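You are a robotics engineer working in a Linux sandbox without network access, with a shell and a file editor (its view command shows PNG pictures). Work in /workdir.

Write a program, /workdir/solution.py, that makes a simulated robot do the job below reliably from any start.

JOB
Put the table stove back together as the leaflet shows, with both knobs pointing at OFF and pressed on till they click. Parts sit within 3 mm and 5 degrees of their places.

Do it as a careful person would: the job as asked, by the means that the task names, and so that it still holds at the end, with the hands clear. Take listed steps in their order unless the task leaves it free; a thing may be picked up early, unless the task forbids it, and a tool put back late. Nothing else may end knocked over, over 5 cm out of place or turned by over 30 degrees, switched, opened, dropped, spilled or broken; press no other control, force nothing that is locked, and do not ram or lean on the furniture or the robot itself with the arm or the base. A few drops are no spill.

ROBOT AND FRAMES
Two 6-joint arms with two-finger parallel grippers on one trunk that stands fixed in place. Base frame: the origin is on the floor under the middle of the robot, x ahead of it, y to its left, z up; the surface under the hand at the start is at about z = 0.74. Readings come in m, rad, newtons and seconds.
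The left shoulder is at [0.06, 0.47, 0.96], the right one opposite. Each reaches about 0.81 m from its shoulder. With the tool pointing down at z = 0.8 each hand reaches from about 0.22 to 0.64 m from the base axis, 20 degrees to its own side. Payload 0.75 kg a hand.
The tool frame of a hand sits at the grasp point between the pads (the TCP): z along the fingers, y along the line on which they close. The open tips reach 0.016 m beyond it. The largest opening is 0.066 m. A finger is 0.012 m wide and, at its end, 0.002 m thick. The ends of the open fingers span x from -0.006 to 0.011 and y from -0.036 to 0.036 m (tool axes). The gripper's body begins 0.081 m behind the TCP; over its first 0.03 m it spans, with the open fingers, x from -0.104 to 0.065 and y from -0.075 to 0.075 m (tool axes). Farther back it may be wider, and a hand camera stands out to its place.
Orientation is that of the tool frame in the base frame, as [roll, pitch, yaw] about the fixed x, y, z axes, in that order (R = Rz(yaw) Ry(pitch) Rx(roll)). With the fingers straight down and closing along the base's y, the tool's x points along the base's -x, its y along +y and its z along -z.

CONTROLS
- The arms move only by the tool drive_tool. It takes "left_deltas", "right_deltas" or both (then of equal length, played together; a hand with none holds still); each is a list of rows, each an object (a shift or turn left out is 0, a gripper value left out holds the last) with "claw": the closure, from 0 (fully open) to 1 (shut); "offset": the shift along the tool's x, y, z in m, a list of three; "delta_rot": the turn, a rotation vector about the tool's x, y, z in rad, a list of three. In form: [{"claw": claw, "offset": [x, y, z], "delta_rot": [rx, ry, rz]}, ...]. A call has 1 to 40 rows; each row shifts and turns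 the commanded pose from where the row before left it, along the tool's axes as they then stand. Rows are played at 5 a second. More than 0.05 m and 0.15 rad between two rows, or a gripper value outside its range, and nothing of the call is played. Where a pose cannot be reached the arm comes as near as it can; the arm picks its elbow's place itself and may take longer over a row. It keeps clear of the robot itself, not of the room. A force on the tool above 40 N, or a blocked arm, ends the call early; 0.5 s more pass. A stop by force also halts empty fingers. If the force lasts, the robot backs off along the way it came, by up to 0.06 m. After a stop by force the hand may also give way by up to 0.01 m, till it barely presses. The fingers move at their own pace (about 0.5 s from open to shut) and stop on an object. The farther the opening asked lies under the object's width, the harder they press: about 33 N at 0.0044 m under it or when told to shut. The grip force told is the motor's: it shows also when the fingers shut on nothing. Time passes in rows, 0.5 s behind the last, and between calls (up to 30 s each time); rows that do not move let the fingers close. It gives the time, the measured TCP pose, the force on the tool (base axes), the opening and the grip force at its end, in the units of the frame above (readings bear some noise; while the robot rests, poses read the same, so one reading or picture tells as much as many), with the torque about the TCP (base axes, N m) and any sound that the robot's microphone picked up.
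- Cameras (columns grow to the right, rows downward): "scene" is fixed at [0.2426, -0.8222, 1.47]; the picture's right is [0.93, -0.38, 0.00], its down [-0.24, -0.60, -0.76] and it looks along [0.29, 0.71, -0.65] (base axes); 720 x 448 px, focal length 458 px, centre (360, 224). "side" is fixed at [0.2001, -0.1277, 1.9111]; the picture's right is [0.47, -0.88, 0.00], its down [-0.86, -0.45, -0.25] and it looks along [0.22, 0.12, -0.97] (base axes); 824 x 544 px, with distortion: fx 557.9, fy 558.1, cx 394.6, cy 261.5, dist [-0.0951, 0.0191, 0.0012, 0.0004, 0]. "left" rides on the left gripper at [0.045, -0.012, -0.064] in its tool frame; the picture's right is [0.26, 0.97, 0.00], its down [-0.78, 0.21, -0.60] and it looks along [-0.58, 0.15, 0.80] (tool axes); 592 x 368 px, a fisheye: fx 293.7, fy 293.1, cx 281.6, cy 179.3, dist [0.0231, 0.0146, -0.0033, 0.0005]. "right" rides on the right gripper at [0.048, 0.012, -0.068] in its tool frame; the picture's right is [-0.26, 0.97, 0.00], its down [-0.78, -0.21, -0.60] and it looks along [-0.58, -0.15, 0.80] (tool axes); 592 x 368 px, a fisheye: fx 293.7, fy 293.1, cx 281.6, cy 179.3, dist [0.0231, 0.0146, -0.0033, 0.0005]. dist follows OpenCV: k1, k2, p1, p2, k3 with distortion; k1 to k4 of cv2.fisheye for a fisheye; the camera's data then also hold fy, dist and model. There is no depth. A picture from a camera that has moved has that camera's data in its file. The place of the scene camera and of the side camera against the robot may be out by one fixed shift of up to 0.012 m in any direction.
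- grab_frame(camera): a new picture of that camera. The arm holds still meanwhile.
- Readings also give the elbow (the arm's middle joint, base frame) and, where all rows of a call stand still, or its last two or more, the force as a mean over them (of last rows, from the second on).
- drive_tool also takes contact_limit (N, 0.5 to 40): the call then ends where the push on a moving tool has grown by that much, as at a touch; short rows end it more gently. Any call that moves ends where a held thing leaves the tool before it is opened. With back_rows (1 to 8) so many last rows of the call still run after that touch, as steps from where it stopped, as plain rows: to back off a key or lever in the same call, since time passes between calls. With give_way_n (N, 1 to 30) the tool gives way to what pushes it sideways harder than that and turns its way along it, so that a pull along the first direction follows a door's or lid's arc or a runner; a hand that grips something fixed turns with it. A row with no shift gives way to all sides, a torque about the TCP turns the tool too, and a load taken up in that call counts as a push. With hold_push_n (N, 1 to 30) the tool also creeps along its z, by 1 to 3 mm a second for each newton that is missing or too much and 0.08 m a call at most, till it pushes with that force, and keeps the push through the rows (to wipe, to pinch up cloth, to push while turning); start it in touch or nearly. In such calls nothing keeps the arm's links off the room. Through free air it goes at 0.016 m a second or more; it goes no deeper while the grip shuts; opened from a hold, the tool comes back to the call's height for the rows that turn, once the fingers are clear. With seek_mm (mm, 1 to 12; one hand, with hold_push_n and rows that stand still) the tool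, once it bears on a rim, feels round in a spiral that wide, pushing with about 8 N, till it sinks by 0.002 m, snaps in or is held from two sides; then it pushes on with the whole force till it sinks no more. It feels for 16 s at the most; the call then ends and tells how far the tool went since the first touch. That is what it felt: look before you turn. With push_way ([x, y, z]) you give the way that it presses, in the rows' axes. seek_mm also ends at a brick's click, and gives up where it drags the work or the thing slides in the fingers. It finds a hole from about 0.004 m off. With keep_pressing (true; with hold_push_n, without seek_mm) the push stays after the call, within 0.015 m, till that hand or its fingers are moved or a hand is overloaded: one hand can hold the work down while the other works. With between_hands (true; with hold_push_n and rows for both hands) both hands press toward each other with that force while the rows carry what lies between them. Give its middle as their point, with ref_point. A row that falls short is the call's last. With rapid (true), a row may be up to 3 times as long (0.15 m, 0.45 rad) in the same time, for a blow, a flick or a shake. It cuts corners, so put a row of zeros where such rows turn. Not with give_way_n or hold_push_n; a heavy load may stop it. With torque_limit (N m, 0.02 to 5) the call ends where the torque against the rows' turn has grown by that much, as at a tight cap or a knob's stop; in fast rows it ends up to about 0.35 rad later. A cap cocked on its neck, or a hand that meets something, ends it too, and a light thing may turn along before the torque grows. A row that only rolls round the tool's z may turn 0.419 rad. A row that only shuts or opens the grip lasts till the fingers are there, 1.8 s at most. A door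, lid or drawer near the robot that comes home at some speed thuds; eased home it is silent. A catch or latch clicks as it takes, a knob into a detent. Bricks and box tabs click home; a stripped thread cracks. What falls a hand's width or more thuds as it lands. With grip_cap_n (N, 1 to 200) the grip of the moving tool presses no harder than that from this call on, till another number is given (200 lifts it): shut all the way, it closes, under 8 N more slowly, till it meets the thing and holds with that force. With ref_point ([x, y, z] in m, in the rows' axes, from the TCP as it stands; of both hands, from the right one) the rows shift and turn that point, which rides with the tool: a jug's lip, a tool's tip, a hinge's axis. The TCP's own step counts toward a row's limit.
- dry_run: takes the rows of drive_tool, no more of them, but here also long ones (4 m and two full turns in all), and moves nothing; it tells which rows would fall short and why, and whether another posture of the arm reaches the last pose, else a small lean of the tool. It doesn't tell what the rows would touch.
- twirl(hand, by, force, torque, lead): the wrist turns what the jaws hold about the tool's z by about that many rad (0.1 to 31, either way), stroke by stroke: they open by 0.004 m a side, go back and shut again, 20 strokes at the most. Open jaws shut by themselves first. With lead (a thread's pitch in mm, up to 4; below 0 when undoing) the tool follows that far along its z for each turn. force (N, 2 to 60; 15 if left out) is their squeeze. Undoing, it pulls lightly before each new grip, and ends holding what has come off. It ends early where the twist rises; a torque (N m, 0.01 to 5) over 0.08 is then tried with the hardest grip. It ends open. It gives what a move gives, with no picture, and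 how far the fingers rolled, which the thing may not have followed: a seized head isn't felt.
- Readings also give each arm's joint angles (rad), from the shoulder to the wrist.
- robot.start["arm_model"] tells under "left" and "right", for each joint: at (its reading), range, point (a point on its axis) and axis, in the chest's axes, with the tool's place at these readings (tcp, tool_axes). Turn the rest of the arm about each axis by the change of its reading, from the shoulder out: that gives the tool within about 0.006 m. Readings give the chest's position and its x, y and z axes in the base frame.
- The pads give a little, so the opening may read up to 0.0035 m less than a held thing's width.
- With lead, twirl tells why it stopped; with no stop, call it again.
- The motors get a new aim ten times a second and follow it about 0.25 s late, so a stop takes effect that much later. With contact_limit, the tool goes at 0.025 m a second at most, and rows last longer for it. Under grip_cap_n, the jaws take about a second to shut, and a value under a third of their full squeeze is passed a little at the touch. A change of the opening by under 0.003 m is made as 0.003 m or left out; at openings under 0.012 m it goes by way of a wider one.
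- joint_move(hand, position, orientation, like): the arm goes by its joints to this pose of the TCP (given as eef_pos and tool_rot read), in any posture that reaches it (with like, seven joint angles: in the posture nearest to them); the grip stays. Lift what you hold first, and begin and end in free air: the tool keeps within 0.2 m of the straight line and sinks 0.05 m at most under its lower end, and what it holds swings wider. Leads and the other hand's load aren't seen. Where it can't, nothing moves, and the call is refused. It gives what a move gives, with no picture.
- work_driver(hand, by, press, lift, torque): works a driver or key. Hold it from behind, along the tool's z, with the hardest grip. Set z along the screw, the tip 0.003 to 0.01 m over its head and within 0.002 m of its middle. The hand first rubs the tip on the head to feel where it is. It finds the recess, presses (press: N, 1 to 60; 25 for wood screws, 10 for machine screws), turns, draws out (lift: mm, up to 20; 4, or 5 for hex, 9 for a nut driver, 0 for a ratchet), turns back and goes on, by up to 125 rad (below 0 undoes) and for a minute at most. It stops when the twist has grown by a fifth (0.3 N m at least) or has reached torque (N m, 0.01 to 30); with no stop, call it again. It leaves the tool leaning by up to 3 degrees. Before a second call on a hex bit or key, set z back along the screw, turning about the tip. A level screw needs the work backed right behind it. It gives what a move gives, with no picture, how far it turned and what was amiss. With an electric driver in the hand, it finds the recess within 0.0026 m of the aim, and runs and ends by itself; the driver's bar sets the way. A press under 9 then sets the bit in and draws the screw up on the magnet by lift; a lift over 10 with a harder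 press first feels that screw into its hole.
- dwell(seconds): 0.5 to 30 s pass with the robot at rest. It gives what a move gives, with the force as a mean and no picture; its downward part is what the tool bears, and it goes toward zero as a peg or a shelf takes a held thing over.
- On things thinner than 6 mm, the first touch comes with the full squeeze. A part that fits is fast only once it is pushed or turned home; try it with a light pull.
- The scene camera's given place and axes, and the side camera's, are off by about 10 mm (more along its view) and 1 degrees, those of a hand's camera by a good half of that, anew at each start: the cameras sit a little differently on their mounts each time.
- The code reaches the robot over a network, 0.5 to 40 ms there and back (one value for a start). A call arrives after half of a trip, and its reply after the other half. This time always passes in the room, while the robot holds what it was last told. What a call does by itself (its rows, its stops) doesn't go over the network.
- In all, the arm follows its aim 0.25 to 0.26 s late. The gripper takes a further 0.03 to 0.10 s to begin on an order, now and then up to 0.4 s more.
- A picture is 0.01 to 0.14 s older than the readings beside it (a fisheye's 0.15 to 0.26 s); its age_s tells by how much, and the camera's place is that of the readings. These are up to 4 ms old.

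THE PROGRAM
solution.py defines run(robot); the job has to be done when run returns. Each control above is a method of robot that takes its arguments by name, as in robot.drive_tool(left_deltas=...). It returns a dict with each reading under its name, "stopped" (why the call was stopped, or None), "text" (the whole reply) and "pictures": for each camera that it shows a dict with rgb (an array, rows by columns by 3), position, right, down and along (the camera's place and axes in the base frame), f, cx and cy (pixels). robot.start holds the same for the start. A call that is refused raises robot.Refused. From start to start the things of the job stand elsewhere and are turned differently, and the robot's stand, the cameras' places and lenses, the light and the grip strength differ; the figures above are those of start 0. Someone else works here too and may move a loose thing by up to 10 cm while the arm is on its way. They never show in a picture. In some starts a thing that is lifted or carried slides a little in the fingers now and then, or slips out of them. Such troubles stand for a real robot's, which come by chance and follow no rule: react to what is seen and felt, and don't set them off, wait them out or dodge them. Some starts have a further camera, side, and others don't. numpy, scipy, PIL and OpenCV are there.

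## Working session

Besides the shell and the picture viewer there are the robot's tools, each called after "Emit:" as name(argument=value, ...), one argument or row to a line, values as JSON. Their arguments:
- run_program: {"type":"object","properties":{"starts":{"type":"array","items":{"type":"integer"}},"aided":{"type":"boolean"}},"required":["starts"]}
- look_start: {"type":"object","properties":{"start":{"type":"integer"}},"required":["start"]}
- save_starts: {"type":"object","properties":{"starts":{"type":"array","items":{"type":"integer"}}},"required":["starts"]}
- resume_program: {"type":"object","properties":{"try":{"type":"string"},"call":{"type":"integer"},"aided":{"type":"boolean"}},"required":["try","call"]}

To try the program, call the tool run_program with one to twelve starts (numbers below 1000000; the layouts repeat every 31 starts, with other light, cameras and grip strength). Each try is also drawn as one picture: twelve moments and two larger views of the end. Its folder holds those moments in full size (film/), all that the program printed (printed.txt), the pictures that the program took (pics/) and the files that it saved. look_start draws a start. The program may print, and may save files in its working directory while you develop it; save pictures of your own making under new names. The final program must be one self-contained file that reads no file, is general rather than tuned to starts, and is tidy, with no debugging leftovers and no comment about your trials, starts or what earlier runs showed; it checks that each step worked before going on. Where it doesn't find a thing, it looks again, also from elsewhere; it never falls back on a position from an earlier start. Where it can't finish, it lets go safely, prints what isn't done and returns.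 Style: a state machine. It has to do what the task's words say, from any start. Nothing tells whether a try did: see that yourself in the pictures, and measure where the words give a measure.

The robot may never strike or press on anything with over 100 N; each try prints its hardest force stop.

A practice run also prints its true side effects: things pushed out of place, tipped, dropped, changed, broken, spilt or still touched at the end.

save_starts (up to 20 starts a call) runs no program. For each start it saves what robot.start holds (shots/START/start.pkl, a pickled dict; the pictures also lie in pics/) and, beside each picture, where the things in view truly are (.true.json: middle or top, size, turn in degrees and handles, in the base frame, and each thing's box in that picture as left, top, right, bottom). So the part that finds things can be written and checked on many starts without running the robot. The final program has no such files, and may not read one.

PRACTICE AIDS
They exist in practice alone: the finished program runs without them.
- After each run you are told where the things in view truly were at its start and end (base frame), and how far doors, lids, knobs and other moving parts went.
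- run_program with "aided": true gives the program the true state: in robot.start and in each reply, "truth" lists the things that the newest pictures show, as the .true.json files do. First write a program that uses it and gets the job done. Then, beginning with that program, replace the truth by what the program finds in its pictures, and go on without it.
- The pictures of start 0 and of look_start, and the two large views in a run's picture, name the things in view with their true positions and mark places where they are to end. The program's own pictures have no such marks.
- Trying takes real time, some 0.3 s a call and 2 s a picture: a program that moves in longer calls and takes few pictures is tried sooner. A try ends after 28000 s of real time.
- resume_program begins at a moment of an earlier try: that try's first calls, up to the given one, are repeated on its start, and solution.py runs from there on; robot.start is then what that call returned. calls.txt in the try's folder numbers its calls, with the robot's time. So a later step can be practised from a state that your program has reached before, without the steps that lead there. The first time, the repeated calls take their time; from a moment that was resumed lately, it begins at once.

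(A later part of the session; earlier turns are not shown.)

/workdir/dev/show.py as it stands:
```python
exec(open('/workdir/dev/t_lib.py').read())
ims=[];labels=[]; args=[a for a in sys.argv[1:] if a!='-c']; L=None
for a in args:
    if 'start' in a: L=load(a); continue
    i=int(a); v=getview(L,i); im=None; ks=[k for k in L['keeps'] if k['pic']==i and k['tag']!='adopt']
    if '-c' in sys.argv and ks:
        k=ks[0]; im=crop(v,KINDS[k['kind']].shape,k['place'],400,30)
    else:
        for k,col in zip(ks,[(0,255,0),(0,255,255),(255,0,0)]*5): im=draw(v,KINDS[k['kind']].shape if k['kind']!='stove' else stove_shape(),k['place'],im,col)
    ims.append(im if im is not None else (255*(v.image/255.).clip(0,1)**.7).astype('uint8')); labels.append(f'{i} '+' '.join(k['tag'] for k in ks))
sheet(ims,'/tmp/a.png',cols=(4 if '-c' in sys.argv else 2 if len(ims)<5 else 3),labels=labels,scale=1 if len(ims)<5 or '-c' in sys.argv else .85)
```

Emit:
run_program(
  starts=[0,3],
  aided=true,
)

```text
start 0: the program ran to its end; ended at 921 s after 631 calls; force stops 0; side effects: none; picture: runs/020_start0/film.png
truly, at the start (base frame, m): table stove middle [0.51, 0.0, 0.782], turned -90.0 degrees; drip bowl middle [0.347, 0.428, 0.757], turned 95.0 degrees; pan support middle [0.583, 0.419, 0.767], turned 115.0 degrees; small burner middle [0.328, 0.196, 0.768], turned -175.0 degrees; small burner cap middle [0.281, 0.108, 0.755], turned -98.0 degrees; drip bowl middle [0.37, -0.421, 0.757], turned 103.0 degrees; pan support middle [0.645, -0.341, 0.767], turned -179.0 degrees; large burner middle [0.308, -0.199, 0.768], turned -23.0 degrees; large burner cap middle [0.315, -0.09, 0.755], turned -90.0 degrees; stove knob middle [0.315, 0.031, 0.762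], turned -125.0 degrees; stove knob middle [0.315, -0.031, 0.762], turned -55.0 degrees; narrow white board middle [0.315, 0.0, 0.744], turned -90.0 degrees; long grey board middle [0.488, -0.358, 0.744], turned -90.0 degrees
truly, at the end (base frame, m): table stove middle [0.51, 0.0, 0.782], turned -90.0 degrees; drip bowl middle [0.535, 0.122, 0.8], turned -50.0 degrees; pan support middle [0.536, 0.122, 0.827], turned 44.0 degrees; small burner middle [0.513, 0.117, 0.812], turned -124.0 degrees; small burner cap middle [0.561, 0.129, 0.804], turned -5.0 degrees; drip bowl middle [0.536, -0.12, 0.8], turned 6.0 degrees; pan support middle [0.537, -0.121, 0.827], turned -135.0 degrees; large burner middle [0.537, -0.122, 0.805], turned -62.0 degrees; large burner cap middle [0.537, -0.122, 0.826], turned -120.0 degrees; stove knob middle [0.414, 0.033, 0.824], turned -90.0 degrees; stove knob middle [0.414, -0.033, 0.824], turned -89.0 degrees; long white board middle [0.462, 0.403, 0.744], turned -97.0 degrees; white cake box right front ear middle [0.361, 0.649, 0.741], turned to -0.0 degrees (shut 90.0, open 0.0); long grey board middle [0.488, -0.358, 0.744], turned -90.0 degrees; white cake box right side middle [0.468, 0.649, 0.741], turned to -0.0 degrees (shut 90.0, open 0.0); folded orange t-shirt middle [0.605, -0.575, 0.771], turned -89.0 degrees
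truly, parts that move: white cake box right side turns from 90 (shut) to 0 (open) degrees: -0 at the start, -0 to -0 on the way, -0 at the end; white cake box right back ear turns from 90 (shut) to 0 (open) degrees: 0 at the start, 0 to 0 on the way, 0 at the end; white cake box right front ear turns from 90 (shut) to 0 (open) degrees: -0 at the start, -0 to -0 on the way, -0 at the end; white cake box inner wall turns from 90 (shut) to 0 (open) degrees: -0 at the start, -0 to -0 on the way, -0 at the end; white cake box right lid wing turns from 90 (shut) to 0 (open) degrees: 0 at the start, 0 to 0 on the way, 0 at the end
tries [1, 1, 1, 1, 1, 1, 1, 1, 1, 1] cpu 63

start 3: the program ran to its end; ended at 948 s after 648 calls; force stops 0; side effects: none; picture: runs/020_start3/film.png
truly, at the start (base frame, m): table stove middle [0.56, 0.0, 0.782], turned -90.0 degrees; drip bowl middle [0.398, 0.449, 0.757], turned 95.0 degrees; pan support middle [0.594, 0.458, 0.767], turned -95.0 degrees; small burner middle [0.338, 0.235, 0.76], turned -15.0 degrees; small burner cap middle [0.314, 0.14, 0.751], turned -68.0 degrees; drip bowl middle [0.41, -0.365, 0.757], turned -90.0 degrees; pan support middle [0.598, -0.365, 0.767], turned -45.0 degrees; large burner middle [0.368, -0.198, 0.768], turned 88.0 degrees; large burner cap middle [0.365, -0.09, 0.755], turned -90.0 degrees; stove knob middle [0.365, 0.031, 0.762], turned -125.0 degrees; stove knob middle [0.365, -0.031, 0.762], turned -55.0 degrees; narrow white board middle [0.365, 0.0, 0.744], turned -90.0 degrees; long white board middle [0.509, 0.384, 0.744], turned -85.0 degrees; long grey board middle [0.51, -0.365, 0.744], turned -90.0 degrees
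truly, at the end (base frame, m): table stove middle [0.56, 0.0, 0.782], turned -90.0 degrees; drip bowl middle [0.587, 0.122, 0.8], turned -19.0 degrees; pan support middle [0.587, 0.121, 0.827], turned -135.0 degrees; small burner middle [0.585, 0.122, 0.805], turned 71.0 degrees; small burner cap middle [0.585, 0.122, 0.826], turned 75.0 degrees; drip bowl middle [0.587, -0.12, 0.8], turned -125.0 degrees; pan support middle [0.587, -0.121, 0.827], turned -45.0 degrees; large burner middle [0.586, -0.122, 0.805], turned -166.0 degrees; large burner cap middle [0.587, -0.121, 0.826], turned -107.0 degrees; stove knob middle [0.464, 0.033, 0.824], turned -91.0 degrees; stove knob middle [0.464, -0.033, 0.824], turned -88.0 degrees; white cake box right front ear middle [0.411, 0.649, 0.741], turned to -0.0 degrees (shut 90.0, open 0.0); long grey board middle [0.51, -0.365, 0.744], turned -90.0 degrees; long white board middle [0.509, 0.384, 0.744], turned -85.0 degrees; white cake box right side middle [0.518, 0.649, 0.741], turned to -0.0 degrees (shut 90.0, open 0.0); white cake box inner wall middle [0.358, 0.76, 0.741], turned to -0.0 degrees (shut 90.0, open 0.0)
truly, parts that move: white cake box right side turns from 90 (shut) to 0 (open) degrees: -0 at the start, -0 to -0 on the way, -0 at the end; white cake box right back ear turns from 90 (shut) to 0 (open) degrees: 0 at the start, 0 to 0 on the way, 0 at the end; white cake box right front ear turns from 90 (shut) to 0 (open) degrees: -0 at the start, -0 to -0 on the way, -0 at the end; white cake box inner wall turns from 90 (shut) to 0 (open) degrees: -0 at the start, -0 to -0 on the way, -0 at the end; white cake box front wall turns from 90 (shut) to 0 (open) degrees: -0 at the start, -0 to -0 on the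 way, -0 at the end; white cake box right lid wing turns from 90 (shut) to 0 (open) degrees: 0 at the start, 0 to 0 on the way, 0 at the end
tries [1, 1, 1, 1, 1, 1, 1, 1, 1, 1] cpu 66
```

```bash
cd /workdir; cat > dev/n.sh <<'E'
#!/bin/bash
# n.sh run [pattern]
for r in /workdir/runs/$1*; do echo "== $r"; grep -v -E '   stove (left|right)|^ *[0-9]+ p[0-9-]+ (choose|approach|carry|let_go|withdraw|set_down|lay_bowl|press|survey|calibrate) |adopt' $r/notes.txt | awk '!(/  plan / && prev==$4$5$6){print} /  plan /{prev=$4$5$6}' | sed -E 's/^ *[0-9]+ //; s/ +/ /g; s/\[ /[/g; s/ \]/]/g' | grep -E "${2:-.}"; done
E
chmod +x dev/n.sh; dev/n.sh 020_start0
```

```text
== /workdir/runs/020_start0
p21 plan left cost 0.15 lean 25>35 final True
p22 pre left drip bowl s0.67 q0.77/79 at [-164.3 427.1 -50.7] tilt 0 moved [0.9 -1.1 0.1]
p22 take left drip bowl
p22 miss [-0.5 0.5 -0.4 2.7 -1.3 -4.]
p22 closed 12.2 33
p23 load w 5.6 q0.66/51 [1.7 5.1 -2.3 -5.3 69.5 69.4] TRUE [5.4 0.1 3.5] tilt 28 yaw 178 z -30
p24 load w 5.6 q0.77/60 [0.8 2.7 -0.6 0.1 4.4 69.5] TRUE [-5.1 -2.6 3.4] tilt 19 yaw 40 z 9
p24 stove q0.55/28 [0. -0.1 -0.4]
p24 end miss [0.1 -1. 0.7 -2.6 -2.2 1.3] w 7.6 [-3.4 5.6 5.1]
p25 after q0.77/106 [-1. -1.2 1.8] tilt 0.5 yaw -70.0 TRUE [0.8 -0.4 -0.7] tilt 0 yaw 40 z -17
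p25 plan right cost 0.14 lean 25>35 final True
p26 pre right drip bowl s0.73 q0.87/67 at [-140.3 -421.8 -49.5] tilt 0 moved [1. -1. 0.4]
p26 take right drip bowl
p26 miss [0.3 0.6 0.5 4.3 -4.7 -2.1]
p26 closed 11.6 33
p27 load w 5.0 q0.92/56 [-1.3 -1.4 1.6 4.9 10.4 -0.] TRUE [1.2 0.5 -1.1] tilt 27 yaw -166 z -24
p28 load w 5.0 q0.72/46 [0.6 0.8 -1.3 3. 7.1 68.9] TRUE [0.7 -0.5 0.7] tilt 17 yaw 95 z 13
p28 stove q0.50/29 [-0.2 0.1 0.1]
p28 end miss [-0.4 -0.6 -0.8 4.1 -1.3 -5.6] w 6.6 [-2.5 -0.2 4.6]
p29 after q0.77/76 [-0.3 2.2 0.] tilt 0.9 yaw -10.0 TRUE [0.8 2.4 -0.7] tilt 0 yaw 95 z -17
p29 plan left cost 0.16 lean 10>10 final True
p30 pre left small burner s0.73 q0.89/59 at [-182.5 196.5 -40.7] tilt 1 moved [-0.1 0.3 -0.5]
p30 take left small burner
p30 miss [-0.8 0.6 0.2 -2.7 3.1 -6.]
p30 closed 43.6 33
p31 load w 43.6 q0.85/47 [0.8 0.5 0.8 -10.5 1.3 0.] TRUE [0.6 -0.1 0.9] tilt 0 yaw -84 z -15
p32 load w 43.6 q0.84/46 [-0.2 -0.7 -0. -3.3 -0.4 -0.] TRUE [1. 0.2 -0.7] tilt 0 yaw -55 z 19
p32 stove q0.91/10 [-0. -0.3 -0.3]
p32 down [-0.7 -0.1 0.8] 27:(0.2,0.2,29.7)F-0 21:(0.5,-1.2,24.0)F3 14:(0.1,-0.3,13.1)F1 8:(0.2,-0.2,9.9)F0 2:(0.2,0.0,4.8)F2 -4:(1.1,-0.9,4.3)F12
p32 down [0.3 2.2 -1.7] 27:(-0.8,0.0,29.1)F-1 21:(-0.2,-0.9,21.9)F3 14:(-1.2,-0.1,13.1)F0 8:(-0.4,-0.8,9.7)F3 2:(-0.4,-1.1,4.3)F8 -4:(-0.3,-1.1,4.2)F11
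p32 down [0.6 -0.5 0.8] 27:(1.6,-1.2,30.1)F-0 21:(1.5,-1.6,22.2)F1 14:(1.3,-1.4,17.9)F1 8:(1.4,-1.5,12.2)F4 2:(1.3,-1.4,5.2)F4 -4:(1.4,-1.2,4.5)F11
p32 down [0.2 0.1 -0.6] 27:(-2.7,1.5,27.1)F-0 21:(0.3,1.1,21.3)F4 14:(1.2,0.8,17.5)F5 8:(0.9,1.0,7.8)F3 2:(0.8,0.9,4.9)F5 -4:(1.2,0.8,4.5)F13
p32 down [-0.7 -0.1 0.4] 27:(0.0,1.0,29.5)F1 21:(3.8,-0.9,27.8)F8
p32 down [0.5 0.2 1.3] 27:(-0.8,-0.2,28.8)F2 21:(1.3,-1.6,28.5)F6
p33 after q0.13/8 [-5.7 4.5 -2.1] tilt 1.3 yaw -10.0 TRUE [-22.2 -5.4 10.5] tilt 70 yaw -34 z -30
p33 plan right cost 0.19 lean 10>10 final True
p34 pre right large burner s0.65 q0.82/47 at [-202.2 -199.6 -40.3] tilt 0 moved [0.5 0.1 -1.3]
p34 take right large burner
p34 miss [0.2 -1.1 -0.5 -3.7 -2.7 -3.4]
p34 closed 55.4 33
p35 load w 55.4 q0.86/44 [-0.6 -0.4 1.3 -7.6 1.1 -0.] TRUE [0.9 0.3 -0.4] tilt 0 yaw 67 z -16
p36 load w 55.4 q0.88/45 [0.1 -0. -0.2 1.7 -1.6 -0.] TRUE [-0.1 0.1 -0.6] tilt 0 yaw 27 z 19
p36 stove q0.90/9 [0. -0.2 0.3]
p36 down [-0.5 0.3 -1.] 27:(2.3,1.5,32.3)F2 21:(-0.1,-0.4,21.6)F1 14:(0.3,0.3,16.1)F2 8:(0.1,0.4,8.5)F2 2:(0.2,0.4,4.6)F4 -4:(1.5,0.9,4.4)F13
p36 down [0.5 0.3 -0.5] 27:(-1.3,-1.1,28.0)F3 21:(-0.1,-0.1,21.5)F2 14:(-1.2,-0.4,11.9)F1 8:(-1.0,-0.4,7.8)F1 2:(0.1,0.3,4.4)F6 -4:(0.5,0.6,4.2)F13
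p36 down [-0.4 0.6 0.7] 27:(2.5,2.3,33.5)F1
p36 down [0.9 0.2 -0.1] 27:(2.0,1.5,29.6)F1 21:(0.8,1.4,25.6)F1 14:(0.2,1.9,15.6)F1 8:(0.3,2.0,9.3)F2 2:(0.6,1.9,5.2)F3 -4:(0.9,2.1,4.2)F10
p36 down [0.6 0.2 0.3] 27:(-0.5,-1.6,24.6)F2 21:(-0.1,-1.6,23.7)F3 14:(-0.0,-1.3,15.8)F4 8:(-0.1,-1.4,7.0)F2 2:(0.1,-1.5,4.5)F7 -4:(0.9,-1.1,4.1)F14
p36 down [0.5 -0.4 -0.7] 27:(3.0,2.2,29.8)F2 21:(3.0,0.6,26.7)F2
p37 after q0.84/48 [1.5 0.4 4.7] tilt 0.5 yaw 10.0 TRUE [1.8 0.4 3.5] tilt 0 yaw 28 z -23
p37 plan left cost 0.20 lean 10>10 final True
p38 pre left small cap s0.78 q1.00/52 at [-228.9 107.9 -54.9] tilt 1 moved [1.2 -0.4 -1.8]
p38 take left small cap
p38 miss [0.3 0.6 -0.1 0.1 -0.8 -6.5]
p38 closed 44.6 33
p39 load w 44.6 q1.00/39 [0.7 1. -0.4 8.5 -41.5 0.8] TRUE [0.4 0.7 2.2] tilt 1 yaw -7 z -16
p40 load w 44.6 q0.85/33 [0.4 -1. 0.7 10.6 27.6 -0.] TRUE [0.2 0.8 0.7] tilt 3 yaw 83 z 34
p40 stove q0.90/9 [0.3 -0.5 -0.2]
p40 down [0.2 -1. 0.7] 3:(3.5,0.5,6.6)F6 -4:(4.3,0.7,6.3)F8
p40 down [0. -0.1 0.8] 3:(4.1,2.0,5.5)F7 -4:(6.1,1.8,2.7)F10
p41 after q0.23/12 [8.1 2.8 -5.2] tilt 1.4 yaw -10.0 TRUE [12.8 4.6 -7.5] tilt 63 yaw 67 z -22
p41 plan right cost 0.23 lean 10>10 final True
p42 pre right large cap s0.64 q0.83/43 at [-195.4 -90.6 -53.6] tilt 1 moved [-0.6 -0.2 0.7]
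p42 take right large cap
p42 miss [0.2 0.5 0.2 -5.9 -1.4 9.8]
p42 closed 56.8 33
p43 load w 56.8 q0.71/30 [0.2 -0.2 0.7 -4. -7.1 0.] TRUE [0.8 0.7 0.3] tilt 1 yaw 0 z -16
p44 load w 56.8 q0.74/32 [0.2 0.5 -0.2 -4.2 -2.5 -0.] TRUE [0.2 0.1 -0.2] tilt 1 yaw -29 z 30
p44 stove q0.92/12 [0.1 -0.1 0.3]
p44 down [0.2 -0.3 0.4] 3:(-0.5,-0.4,3.4)F-1 -4:(1.9,0.8,2.7)F9
p45 after q0.96/50 [1.3 -0.1 3.6] tilt 0.7 yaw 10.0 TRUE [1.8 0.4 3.5] tilt 0 yaw -30 z 11
p45 plan left cost 0.04 lean 0>0 final True
p46 pre left pan support s0.74 q0.84/87 at [72. 418.7 -40.1] tilt 0 moved [-0.5 -0. 1.2]
p46 take left pan support
p46 miss [-0.1 0.7 0.2 3. 0.5 -4.]
p46 closed 4.6 33
p47 load w 4.6 q0.91/52 [0.2 -0.8 0.3 -4. -7.1 5.2] TRUE [1.4 1.2 -1.4] tilt 1 yaw -154 z -23
p48 load w 4.6 q0.89/51 [-0.3 1.2 -0.3 1.5 4.3 -1.5] TRUE [0.5 -0. -1.5] tilt 0 yaw 135 z 27
p48 stove q0.92/49 [-0.5 -0.2 0.6]
p48 down [0.4 -0.2 0.9] 3:(0.3,-0.2,8.3)F-1 -4:(1.7,-0.6,1.9)F5
p49 after q0.85/115 [0.7 -1. 1.] tilt 0.3 yaw -45.6 TRUE [0.8 -0.4 -0.] tilt 0 yaw 134 z 0
p49 plan right cost 0.08 lean 5>5 final True
p50 pre right pan support s0.72 q0.82/89 at [134.6 -341.4 -38.9] tilt 0 moved [0.2 -0.4 1.3]
p50 take right pan support
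p50 miss [0.1 -0.2 -0.6 1.1 -2.6 3.6]
p50 closed 4.6 33
p51 load w 4.6 q0.85/63 [-0.4 0.1 0.3 4.1 1.6 -3.5] TRUE [0.3 0.7 -2.] tilt 2 yaw -89 z -26
p52 load w 4.6 q0.79/59 [-0.5 0.1 -0.5 -2.9 4.7 1.5] TRUE [0.8 1.1 -1.5] tilt 0 yaw -45 z 22
p52 stove q0.86/44 [-0.3 -0.1 0.9]
p52 down [-0.6 -0.1 0.3] 3:(0.6,-0.1,6.5)F-2 -4:(1.7,0.5,0.9)F6
p53 after q0.79/112 [1.8 0.4 1.6] tilt 0.1 yaw 45.3 TRUE [1.8 1.4 -0.] tilt 0 yaw -45 z 0
p53 plan left cost 0.10 lean 5>5 final True
p54 pre left knob s0.71 q0.88/56 at [-195.1 31.3 -47.3] tilt 1 moved [0.6 -0.3 -1.9]
p54 plan left cost 0.13 lean 5>5 final True
p54 take left knob
p54 miss [-0.5 2.1 -2.2 7.8 3.9 0.4]
p54 closed 7.9 33
p55 load w 7.9 q1.00/25 [5.4 0.9 -1.7 -11.9 5.5 0.] TRUE [-0.2 -0.6 3.5] tilt 1 yaw -37 z -25
p56 load w 7.9 q0.85/22 [0.8 -0.4 -2.6 -17.3 -3. -0.] TRUE [-0.7 -0.6 5.8] tilt 1 yaw 0 z 38
p56 stove q0.94/33 [0.5 -0.6 -0.2]
p56 down [0.3 0.8 1.2] 10:(0.5,0.6,12.7)F3 3:(1.4,-0.8,7.9)F7 -4:(1.7,-1.3,7.4)F16
p56 down [0.7 -0. -1.] 10:(-2.5,0.7,9.7)F2 3:(0.2,-1.5,8.2)F11 -4:(0.5,-1.9,7.8)F19
p56 down [0.3 0.4 -0.1] 10:(-0.1,-0.4,12.3)F3 3:(-0.5,-0.0,9.3)F7
p56 down [-0.3 0.1 -0.1] 10:(-1.1,1.9,12.4)F-1 3:(0.5,-0.5,8.8)F7 -4:(2.4,-3.1,8.7)F13
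p56 down [-0. -0.1 1.2] 10:(1.7,-2.2,12.8)F0 3:(0.4,-2.0,7.1)F9 -4:(-0.7,-1.2,-4.0)F3
p56 press [1.2 -3.5 8.5] None 847.9512720872696
p56 press [2.8 -4. 13.] None 847.725266380527
p56 press [1.2 -3. 15.7] None 847.5169273279188
p56 !! left None snap
p56 press [-2.4 2.3 17.2] snap 846.8025316542764
p57 after q0.81/52 [-0.2 -0.1 0.2] tilt 0.8 yaw -0.5 TRUE [0.8 -0.1 -0.] tilt 0 yaw 0 z 1
p57 plan right cost 0.12 lean 5>5 final True
p58 pre right knob s0.66 q0.81/52 at [-195. -31.4 -45.5] tilt 0 moved [0.5 -0.3 0.1]
p58 plan right cost 0.13 lean 5>5 final True
p58 take right knob
p58 miss [-0.3 -1.5 -1.5 -3.8 -1.6 -2.8]
p58 closed 7.9 33
p59 load w 7.9 q0.94/47 [1.4 0.3 0.9 -4.9 -32.1 -8.5] TRUE [1. 0.5 -1.2] tilt 1 yaw 33 z -25
p60 load w 7.9 q0.88/44 [0.2 -0. -1.3 3.6 25.6 -1.9] TRUE [-0.2 -0. 0.6] tilt 1 yaw 0 z 33
p60 stove q0.75/18 [-0.1 0.2 0.5]
p60 down [-0.6 0.1 -0.3] 10:(0.7,1.0,15.2)F2 3:(0.2,0.3,5.3)F2 -4:(0.0,-0.0,-0.1)F6
p60 press [4.8 4.5 14.1] None 848.025466325842
p60 press [1.3 1.8 15.7] None 848.0186128354986
p60 press [-0.8 -1.3 20.2] None 848.1165959438738
p60 !! right None snap
p60 press [-1.2 -1.3 21.4] snap 847.0885661589066
p61 after q0.83/53 [0.1 -0. 1.] tilt 0.6 yaw -0.0 TRUE [0.8 0.1 -0.] tilt 0 yaw 1 z 1
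p61 finish None
```

View /workdir/runs/020_start0/film.png

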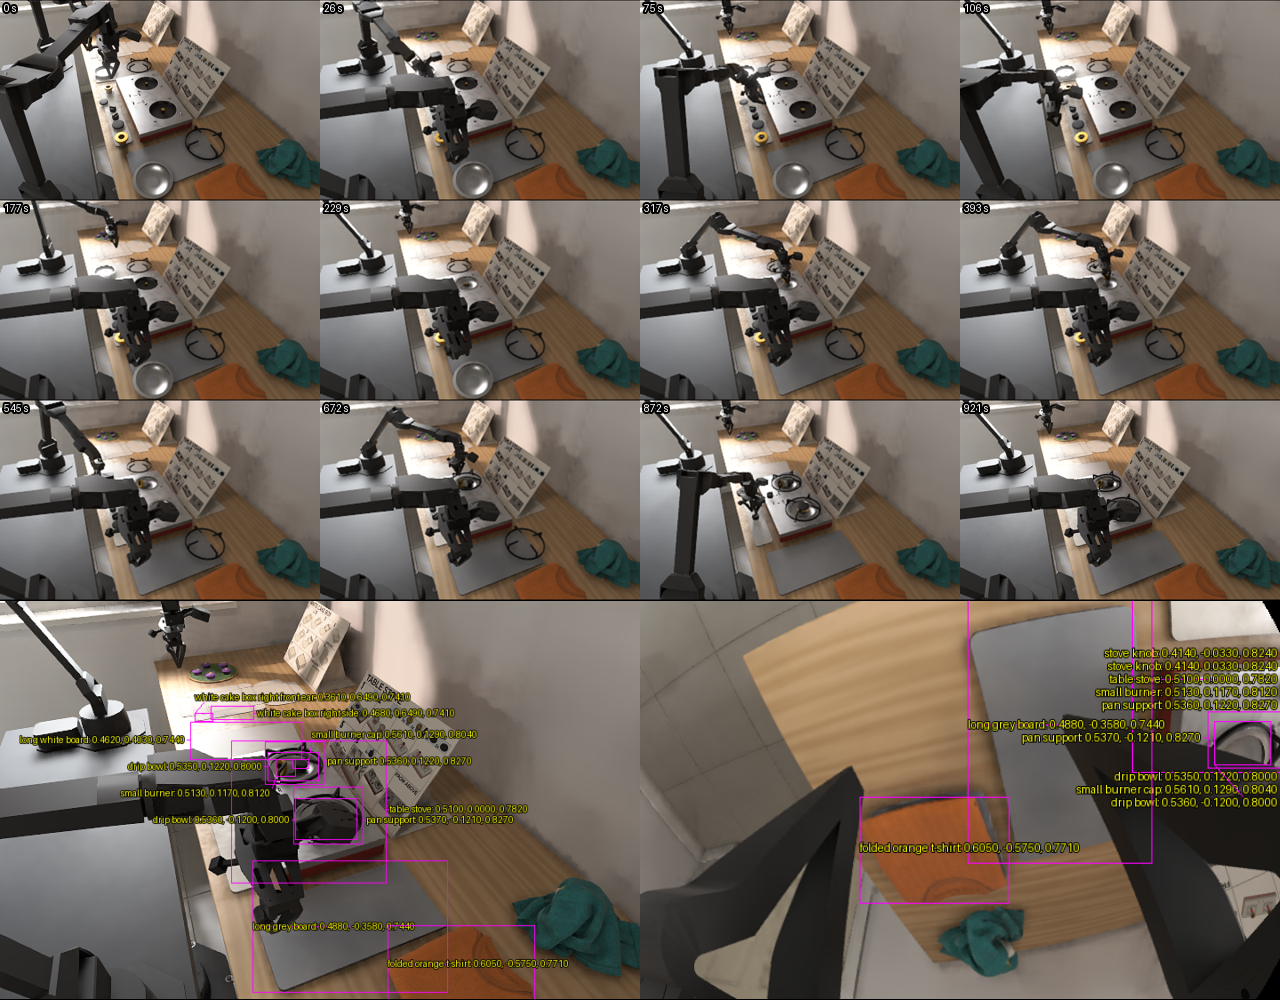

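```bash
cd /workdir; dev/n.sh 020_start3 'pre|load|down|after|press|end miss|!!' | cut -c1-170
```

```text
== /workdir/runs/020_start3
p22 pre left drip bowl s0.72 q0.83/86 at [-163.9 448.7 -49.8] tilt 0 moved [0.5 -0.6 0.7]
p23 load w 5.7 q0.65/50 [-5.7 -2.1 1.1 5.1 -20. -0.] TRUE [1.4 1.4 -0.3] tilt 27 yaw -171 z -24
p24 load w 5.7 q0.66/50 [-1.3 0.5 -1.2 -15. -18.2 -0.] TRUE [0.8 0.4 0.7] tilt 17 yaw 70 z 9
p24 end miss [1. 2.2 0.7 2.1 3.7 4.1] w 7.2 [-2.1 2.2 4.7]
p25 after q0.61/72 [2.4 -0.1 0.] tilt 0.6 yaw -90.0 TRUE [1.8 -0.4 -0.7] tilt 0 yaw 71 z -17
p26 pre right drip bowl s0.78 q0.93/74 at [-151.6 -364.8 -50.2] tilt 1 moved [0.7 0. -0.6]
p27 load w 5.1 q1.00/62 [-3.6 -1.5 0.5 6.9 -11.3 -0.1] TRUE [2.1 0.1 1.1] tilt 27 yaw 2 z -24
p28 load w 5.1 q0.72/46 [0.5 0.1 -0.1 -0.7 3.4 68.8] TRUE [0.2 0.4 -0.5] tilt 18 yaw -37 z 13
p28 end miss [-1.3 0.4 -1.2 3.6 -1.7 -5.3] w 6.6 [1.2 1.4 3.2]
p29 after q0.73/72 [0.9 1.7 0.9] tilt 0.6 yaw -20.0 TRUE [1.8 2.4 -0.7] tilt 0 yaw -35 z -17
p30 pre left small burner s0.67 q0.80/60 at [-223.2 235.2 -47.9] tilt 1 moved [-0.3 0. 0.2]
p31 load w 45.0 q0.91/59 [-0. -1. 0.3 2. 3.5 0.1] TRUE [1.4 -0.4 -0.] tilt 0 yaw 75 z -22
p32 load w 45.0 q0.89/58 [1. 1.4 0. -2.2 3.3 0.2] TRUE [0.8 -0.4 -0.4] tilt 0 yaw 166 z 17
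p32 down [-0.5 0.3 1.4] 27:(1.3,-0.4,29.3)F2 21:(-0.4,-0.6,21.2)F2 14:(-0.4,-0.9,14.0)F2 8:(-0.8,-0.7,10.0)F0 2:(0.8,-1.2,4.5)F6 -4:(1.5,-1.7,4.1)F10
p32 down [-1.4 0.2 -1.7] 27:(0.2,-0.5,31.5)F3 21:(1.5,-3.8,28.6)F7
p32 down [-0.2 -0.1 0.2] 27:(-0.2,0.9,26.7)F2 21:(-0.8,0.7,22.1)F3 14:(-1.2,0.4,15.2)F3 8:(-0.0,-1.2,7.2)F4 2:(1.2,-1.9,4.5)F4 -4:(2.1,-2.6,4.1)F6
p32 down [-0.8 0. 1.] 27:(0.3,0.9,30.7)F0 21:(4.1,-1.9,29.1)F5
p32 down [-0.3 -0.7 0.2] 27:(1.9,-1.2,30.4)F0 21:(2.1,-2.2,28.6)F6
p32 down [-0.2 -0.7 -0.8] 27:(1.5,-0.9,28.8)F-1 21:(3.9,-2.2,28.6)F4
p33 after q0.92/44 [0.6 -0.7 2.9] tilt 0.5 yaw -40.0 TRUE [0.8 -0.4 3.5] tilt 0 yaw 162 z -23
p34 pre right large burner s0.65 q0.79/53 at [-191.7 -199.1 -40.2] tilt 0 moved [1.6 -0.9 -2.1]
p35 load w 56.1 q0.75/45 [-0.6 0.4 1.2 4.3 9.9 -0.] TRUE [-0.2 0.6 -0.9] tilt 0 yaw 177 z -16
p36 load w 55.5 q0.94/59 [0.5 -0.7 -5.4 -6.1 46.2 -0.] TRUE [0.9 0.8 -0.9] tilt 2 yaw -75 z 11
p36 down [0.6 0.2 -0.] 27:(2.1,2.7,34.6)F1
p36 down [-0.5 -0.4 -0.6] 27:(1.2,-0.8,28.2)F1 21:(-0.3,0.5,20.3)F3 14:(-0.2,0.4,14.4)F3 8:(0.3,1.1,10.2)F3 2:(0.5,1.3,5.3)F4 -4:(0.7,1.4,5.1)F11
p36 down [0.3 0.3 0.7] 27:(0.0,-0.8,27.0)F3 21:(1.2,-1.0,20.4)F2 14:(0.9,-1.3,14.5)F1 8:(0.9,-1.2,8.3)F2 2:(1.9,-0.3,4.7)F6 -4:(2.4,-0.1,4.7)F13
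p36 down [0.1 0.4 -1.2] 27:(-1.8,3.5,31.0)F1 21:(1.2,5.7,29.2)F8
p36 down [-0.4 -0.2 0.7] 27:(0.4,-0.1,29.7)F2 21:(1.9,1.0,29.3)F6
p36 down [0.2 0.4 -1.6] 27:(0.3,2.5,34.2)F2
p37 after q0.91/43 [1.1 0.1 3.6] tilt 0.1 yaw 30.0 TRUE [0.8 0.4 3.5] tilt 0 yaw -76 z -23
p38 pre left small cap s0.76 q0.98/51 at [-246.2 140.2 -58.] tilt 24 moved [0.5 -0.1 0.3]
p39 load w 44.7 q0.76/29 [-0.4 -2.4 0.5 -14.5 3.7 -0.] TRUE [-0.5 -0.2 0.9] tilt 24 yaw 22 z -31
p40 load w 44.7 q0.89/34 [0.3 2.7 0.1 -1.9 -7.6 0.] TRUE [0.6 0.4 0.3] tilt 0 yaw 164 z 33
p40 down [0.5 0. 2.] 3:(1.0,0.0,8.2)F2 -4:(1.5,-1.9,6.6)F9
p40 down [0.2 0.8 -1.4] 3:(0.5,-1.5,8.7)F4 -4:(0.7,-1.8,5.9)F14
p40 down [-0.2 -0.6 -0.4] 3:(-0.0,-1.4,5.6)F3 -4:(1.6,-2.1,3.5)F8
p41 after q1.00/52 [-0.7 -0.6 2.9] tilt 0.6 yaw -40.0 TRUE [-0.2 -0.4 3.5] tilt 0 yaw 165 z 11
p42 pre right large cap s0.66 q0.85/44 at [-195.8 -90.8 -53.] tilt 0 moved [-0. -0.4 -0.3]
p43 load w 57.0 q0.59/24 [1. -0.4 0. 18.3 3.8 -0.] TRUE [0.9 0.3 1.1] tilt 0 yaw 0 z -16
p44 load w 56.7 q0.88/37 [0.9 0.1 -0.4 -12. -5.7 -0.] TRUE [0.5 1.2 0.1] tilt 1 yaw -17 z 26
p44 down [0.5 -0.1 1.1] 3:(-0.4,-0.0,4.2)F2 -4:(1.7,1.2,3.3)F9
p45 after q0.98/51 [1. 0.1 3.1] tilt 0.4 yaw 30.2 TRUE [1.8 1.4 3.5] tilt 0 yaw -17 z 11
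p46 pre left pan support s0.75 q0.86/95 at [33.1 457.8 -39.5] tilt 0 moved [-0.2 -0.4 0.6]
p47 load w 4.5 q0.93/52 [-0.2 0.1 0.5 -3.7 -6.3 4.] TRUE [1.4 0.6 -1.7] tilt 1 yaw -6 z -20
p48 load w 4.5 q0.93/52 [-0.8 -0.1 -0.3 2.3 1.3 -0.3] TRUE [1.1 0. -1.1] tilt 1 yaw -45 z 19
p48 down [-0.1 0.1 1.2] 3:(0.5,-0.7,10.1)F1
p48 down [0.3 0. 0.5] 3:(-1.7,-1.0,5.0)F2 -4:(-0.1,-1.3,1.3)F3
p49 after q0.84/116 [0.8 -1.7 0.7] tilt 0.3 yaw -45.3 TRUE [1.8 -1.4 -0.] tilt 0 yaw -45 z 0
p50 pre right pan support s0.72 q0.80/98 at [36. -365.5 -39.7] tilt 0 moved [-0.5 -0.2 0.8]
p51 load w 4.5 q0.91/58 [0.8 -0.9 0.3 -0.7 -4.7 -6.2] TRUE [1.5 0.9 -1.5] tilt 1 yaw 46 z -24
p52 load w 4.5 q0.91/58 [-0.2 0.4 -0.1 -0.5 1.8 0.9] TRUE [0.9 0.3 -1.4] tilt 1 yaw 45 z 19
p52 down [-0.3 0.2 -1.4] 3:(-0.6,-1.0,3.5)F-1 -4:(1.8,0.3,0.8)F8
p53 after q0.78/114 [1.2 -0. 1.7] tilt 0.4 yaw 46.0 TRUE [1.8 1.4 -0.] tilt 0 yaw 45 z 0
p54 pre left knob s0.65 q0.80/51 at [-195.6 31. -45.5] tilt 1 moved [0.2 -0.2 0.1]
p55 load w 8.1 q0.84/43 [1.2 0. -0. -7.6 15.5 16.7] TRUE [0.1 0.3 0.9] tilt 0 yaw -36 z -18
p56 load w 7.8 q0.96/47 [0.4 -0. -4.3 5.7 20.9 -5.7] TRUE [0.7 0.8 0.8] tilt 0 yaw -1 z 29
p56 down [0.6 -0.6 0.7] 10:(0.7,-0.6,14.0)F-2 3:(2.0,-2.8,12.7)F11
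p56 down [0. -0.5 -1.1] 10:(-0.5,-0.6,15.4)F2 3:(-0.3,-1.3,12.9)F9
p56 down [-0.1 -0.3 -1.5] 10:(-0.0,-0.2,14.3)F2 3:(1.3,-0.9,4.1)F3 -4:(1.2,-1.2,0.8)F6
p56 press [1.9 -2. 9.4] None 853.3011252971186
p56 press [-1.7 3.5 11.4] None 853.1988502943357
p56 press [1. -2.5 16.6] None 852.8809139282105
p56 !! left None snap
p56 press [-0.3 0.8 15.7] snap 851.9999548762462
p57 after q0.80/51 [-0.4 -0.4 0.7] tilt 1.4 yaw -0.7 TRUE [0.8 -0.1 -0.] tilt 0 yaw -1 z 1
p58 pre right knob s0.63 q0.78/50 at [-195.4 -31.6 -45.] tilt 1 moved [-0.3 -0.5 0.7]
p59 load w 7.8 q0.96/51 [-0.1 -0.4 -0.3 4.5 25.5 -20.9] TRUE [-0.3 0.8 0.3] tilt 2 yaw 33 z -24
p60 load w 7.8 q0.96/51 [0.3 0.1 -0.5 0.7 6.8 -2.7] TRUE [-0.7 -0.1 0.4] tilt 1 yaw 1 z 33
p60 down [1.7 0.1 -0.3] 10:(-0.1,1.2,13.3)F1 3:(0.4,1.6,12.9)F12
p60 down [-0. 0.5 -0.7] 10:(0.9,0.1,13.5)F3 3:(-0.6,0.4,11.6)F13
p60 down [-0.9 -0.9 -1.6] 10:(0.9,1.7,17.4)F3
p60 down [-0.6 -1.1 -3.] 10:(0.5,-1.8,14.9)F1 3:(-0.1,1.6,4.6)F1 -4:(-0.0,1.7,1.0)F5
p60 press [3.7 7.1 11.] None 850.530171285823
p60 press [1.9 4.2 12.8] None 850.440809654006
p60 press [-1.2 0.8 16.7] None 850.353375497203
p60 !! right None snap
p60 press [-4.3 -2.1 19.2] snap 849.1985408627063
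p61 after q0.84/54 [0.5 -0.2 0.6] tilt 0.8 yaw 1.3 TRUE [0.8 0.1 -0.] tilt 0 yaw 2 z 1
```

```bash
cd /workdir/dev; python show.py 020_start0 31 32 37 40 44 45 48 49 54 55 56 60
```

```text
(no output)
```

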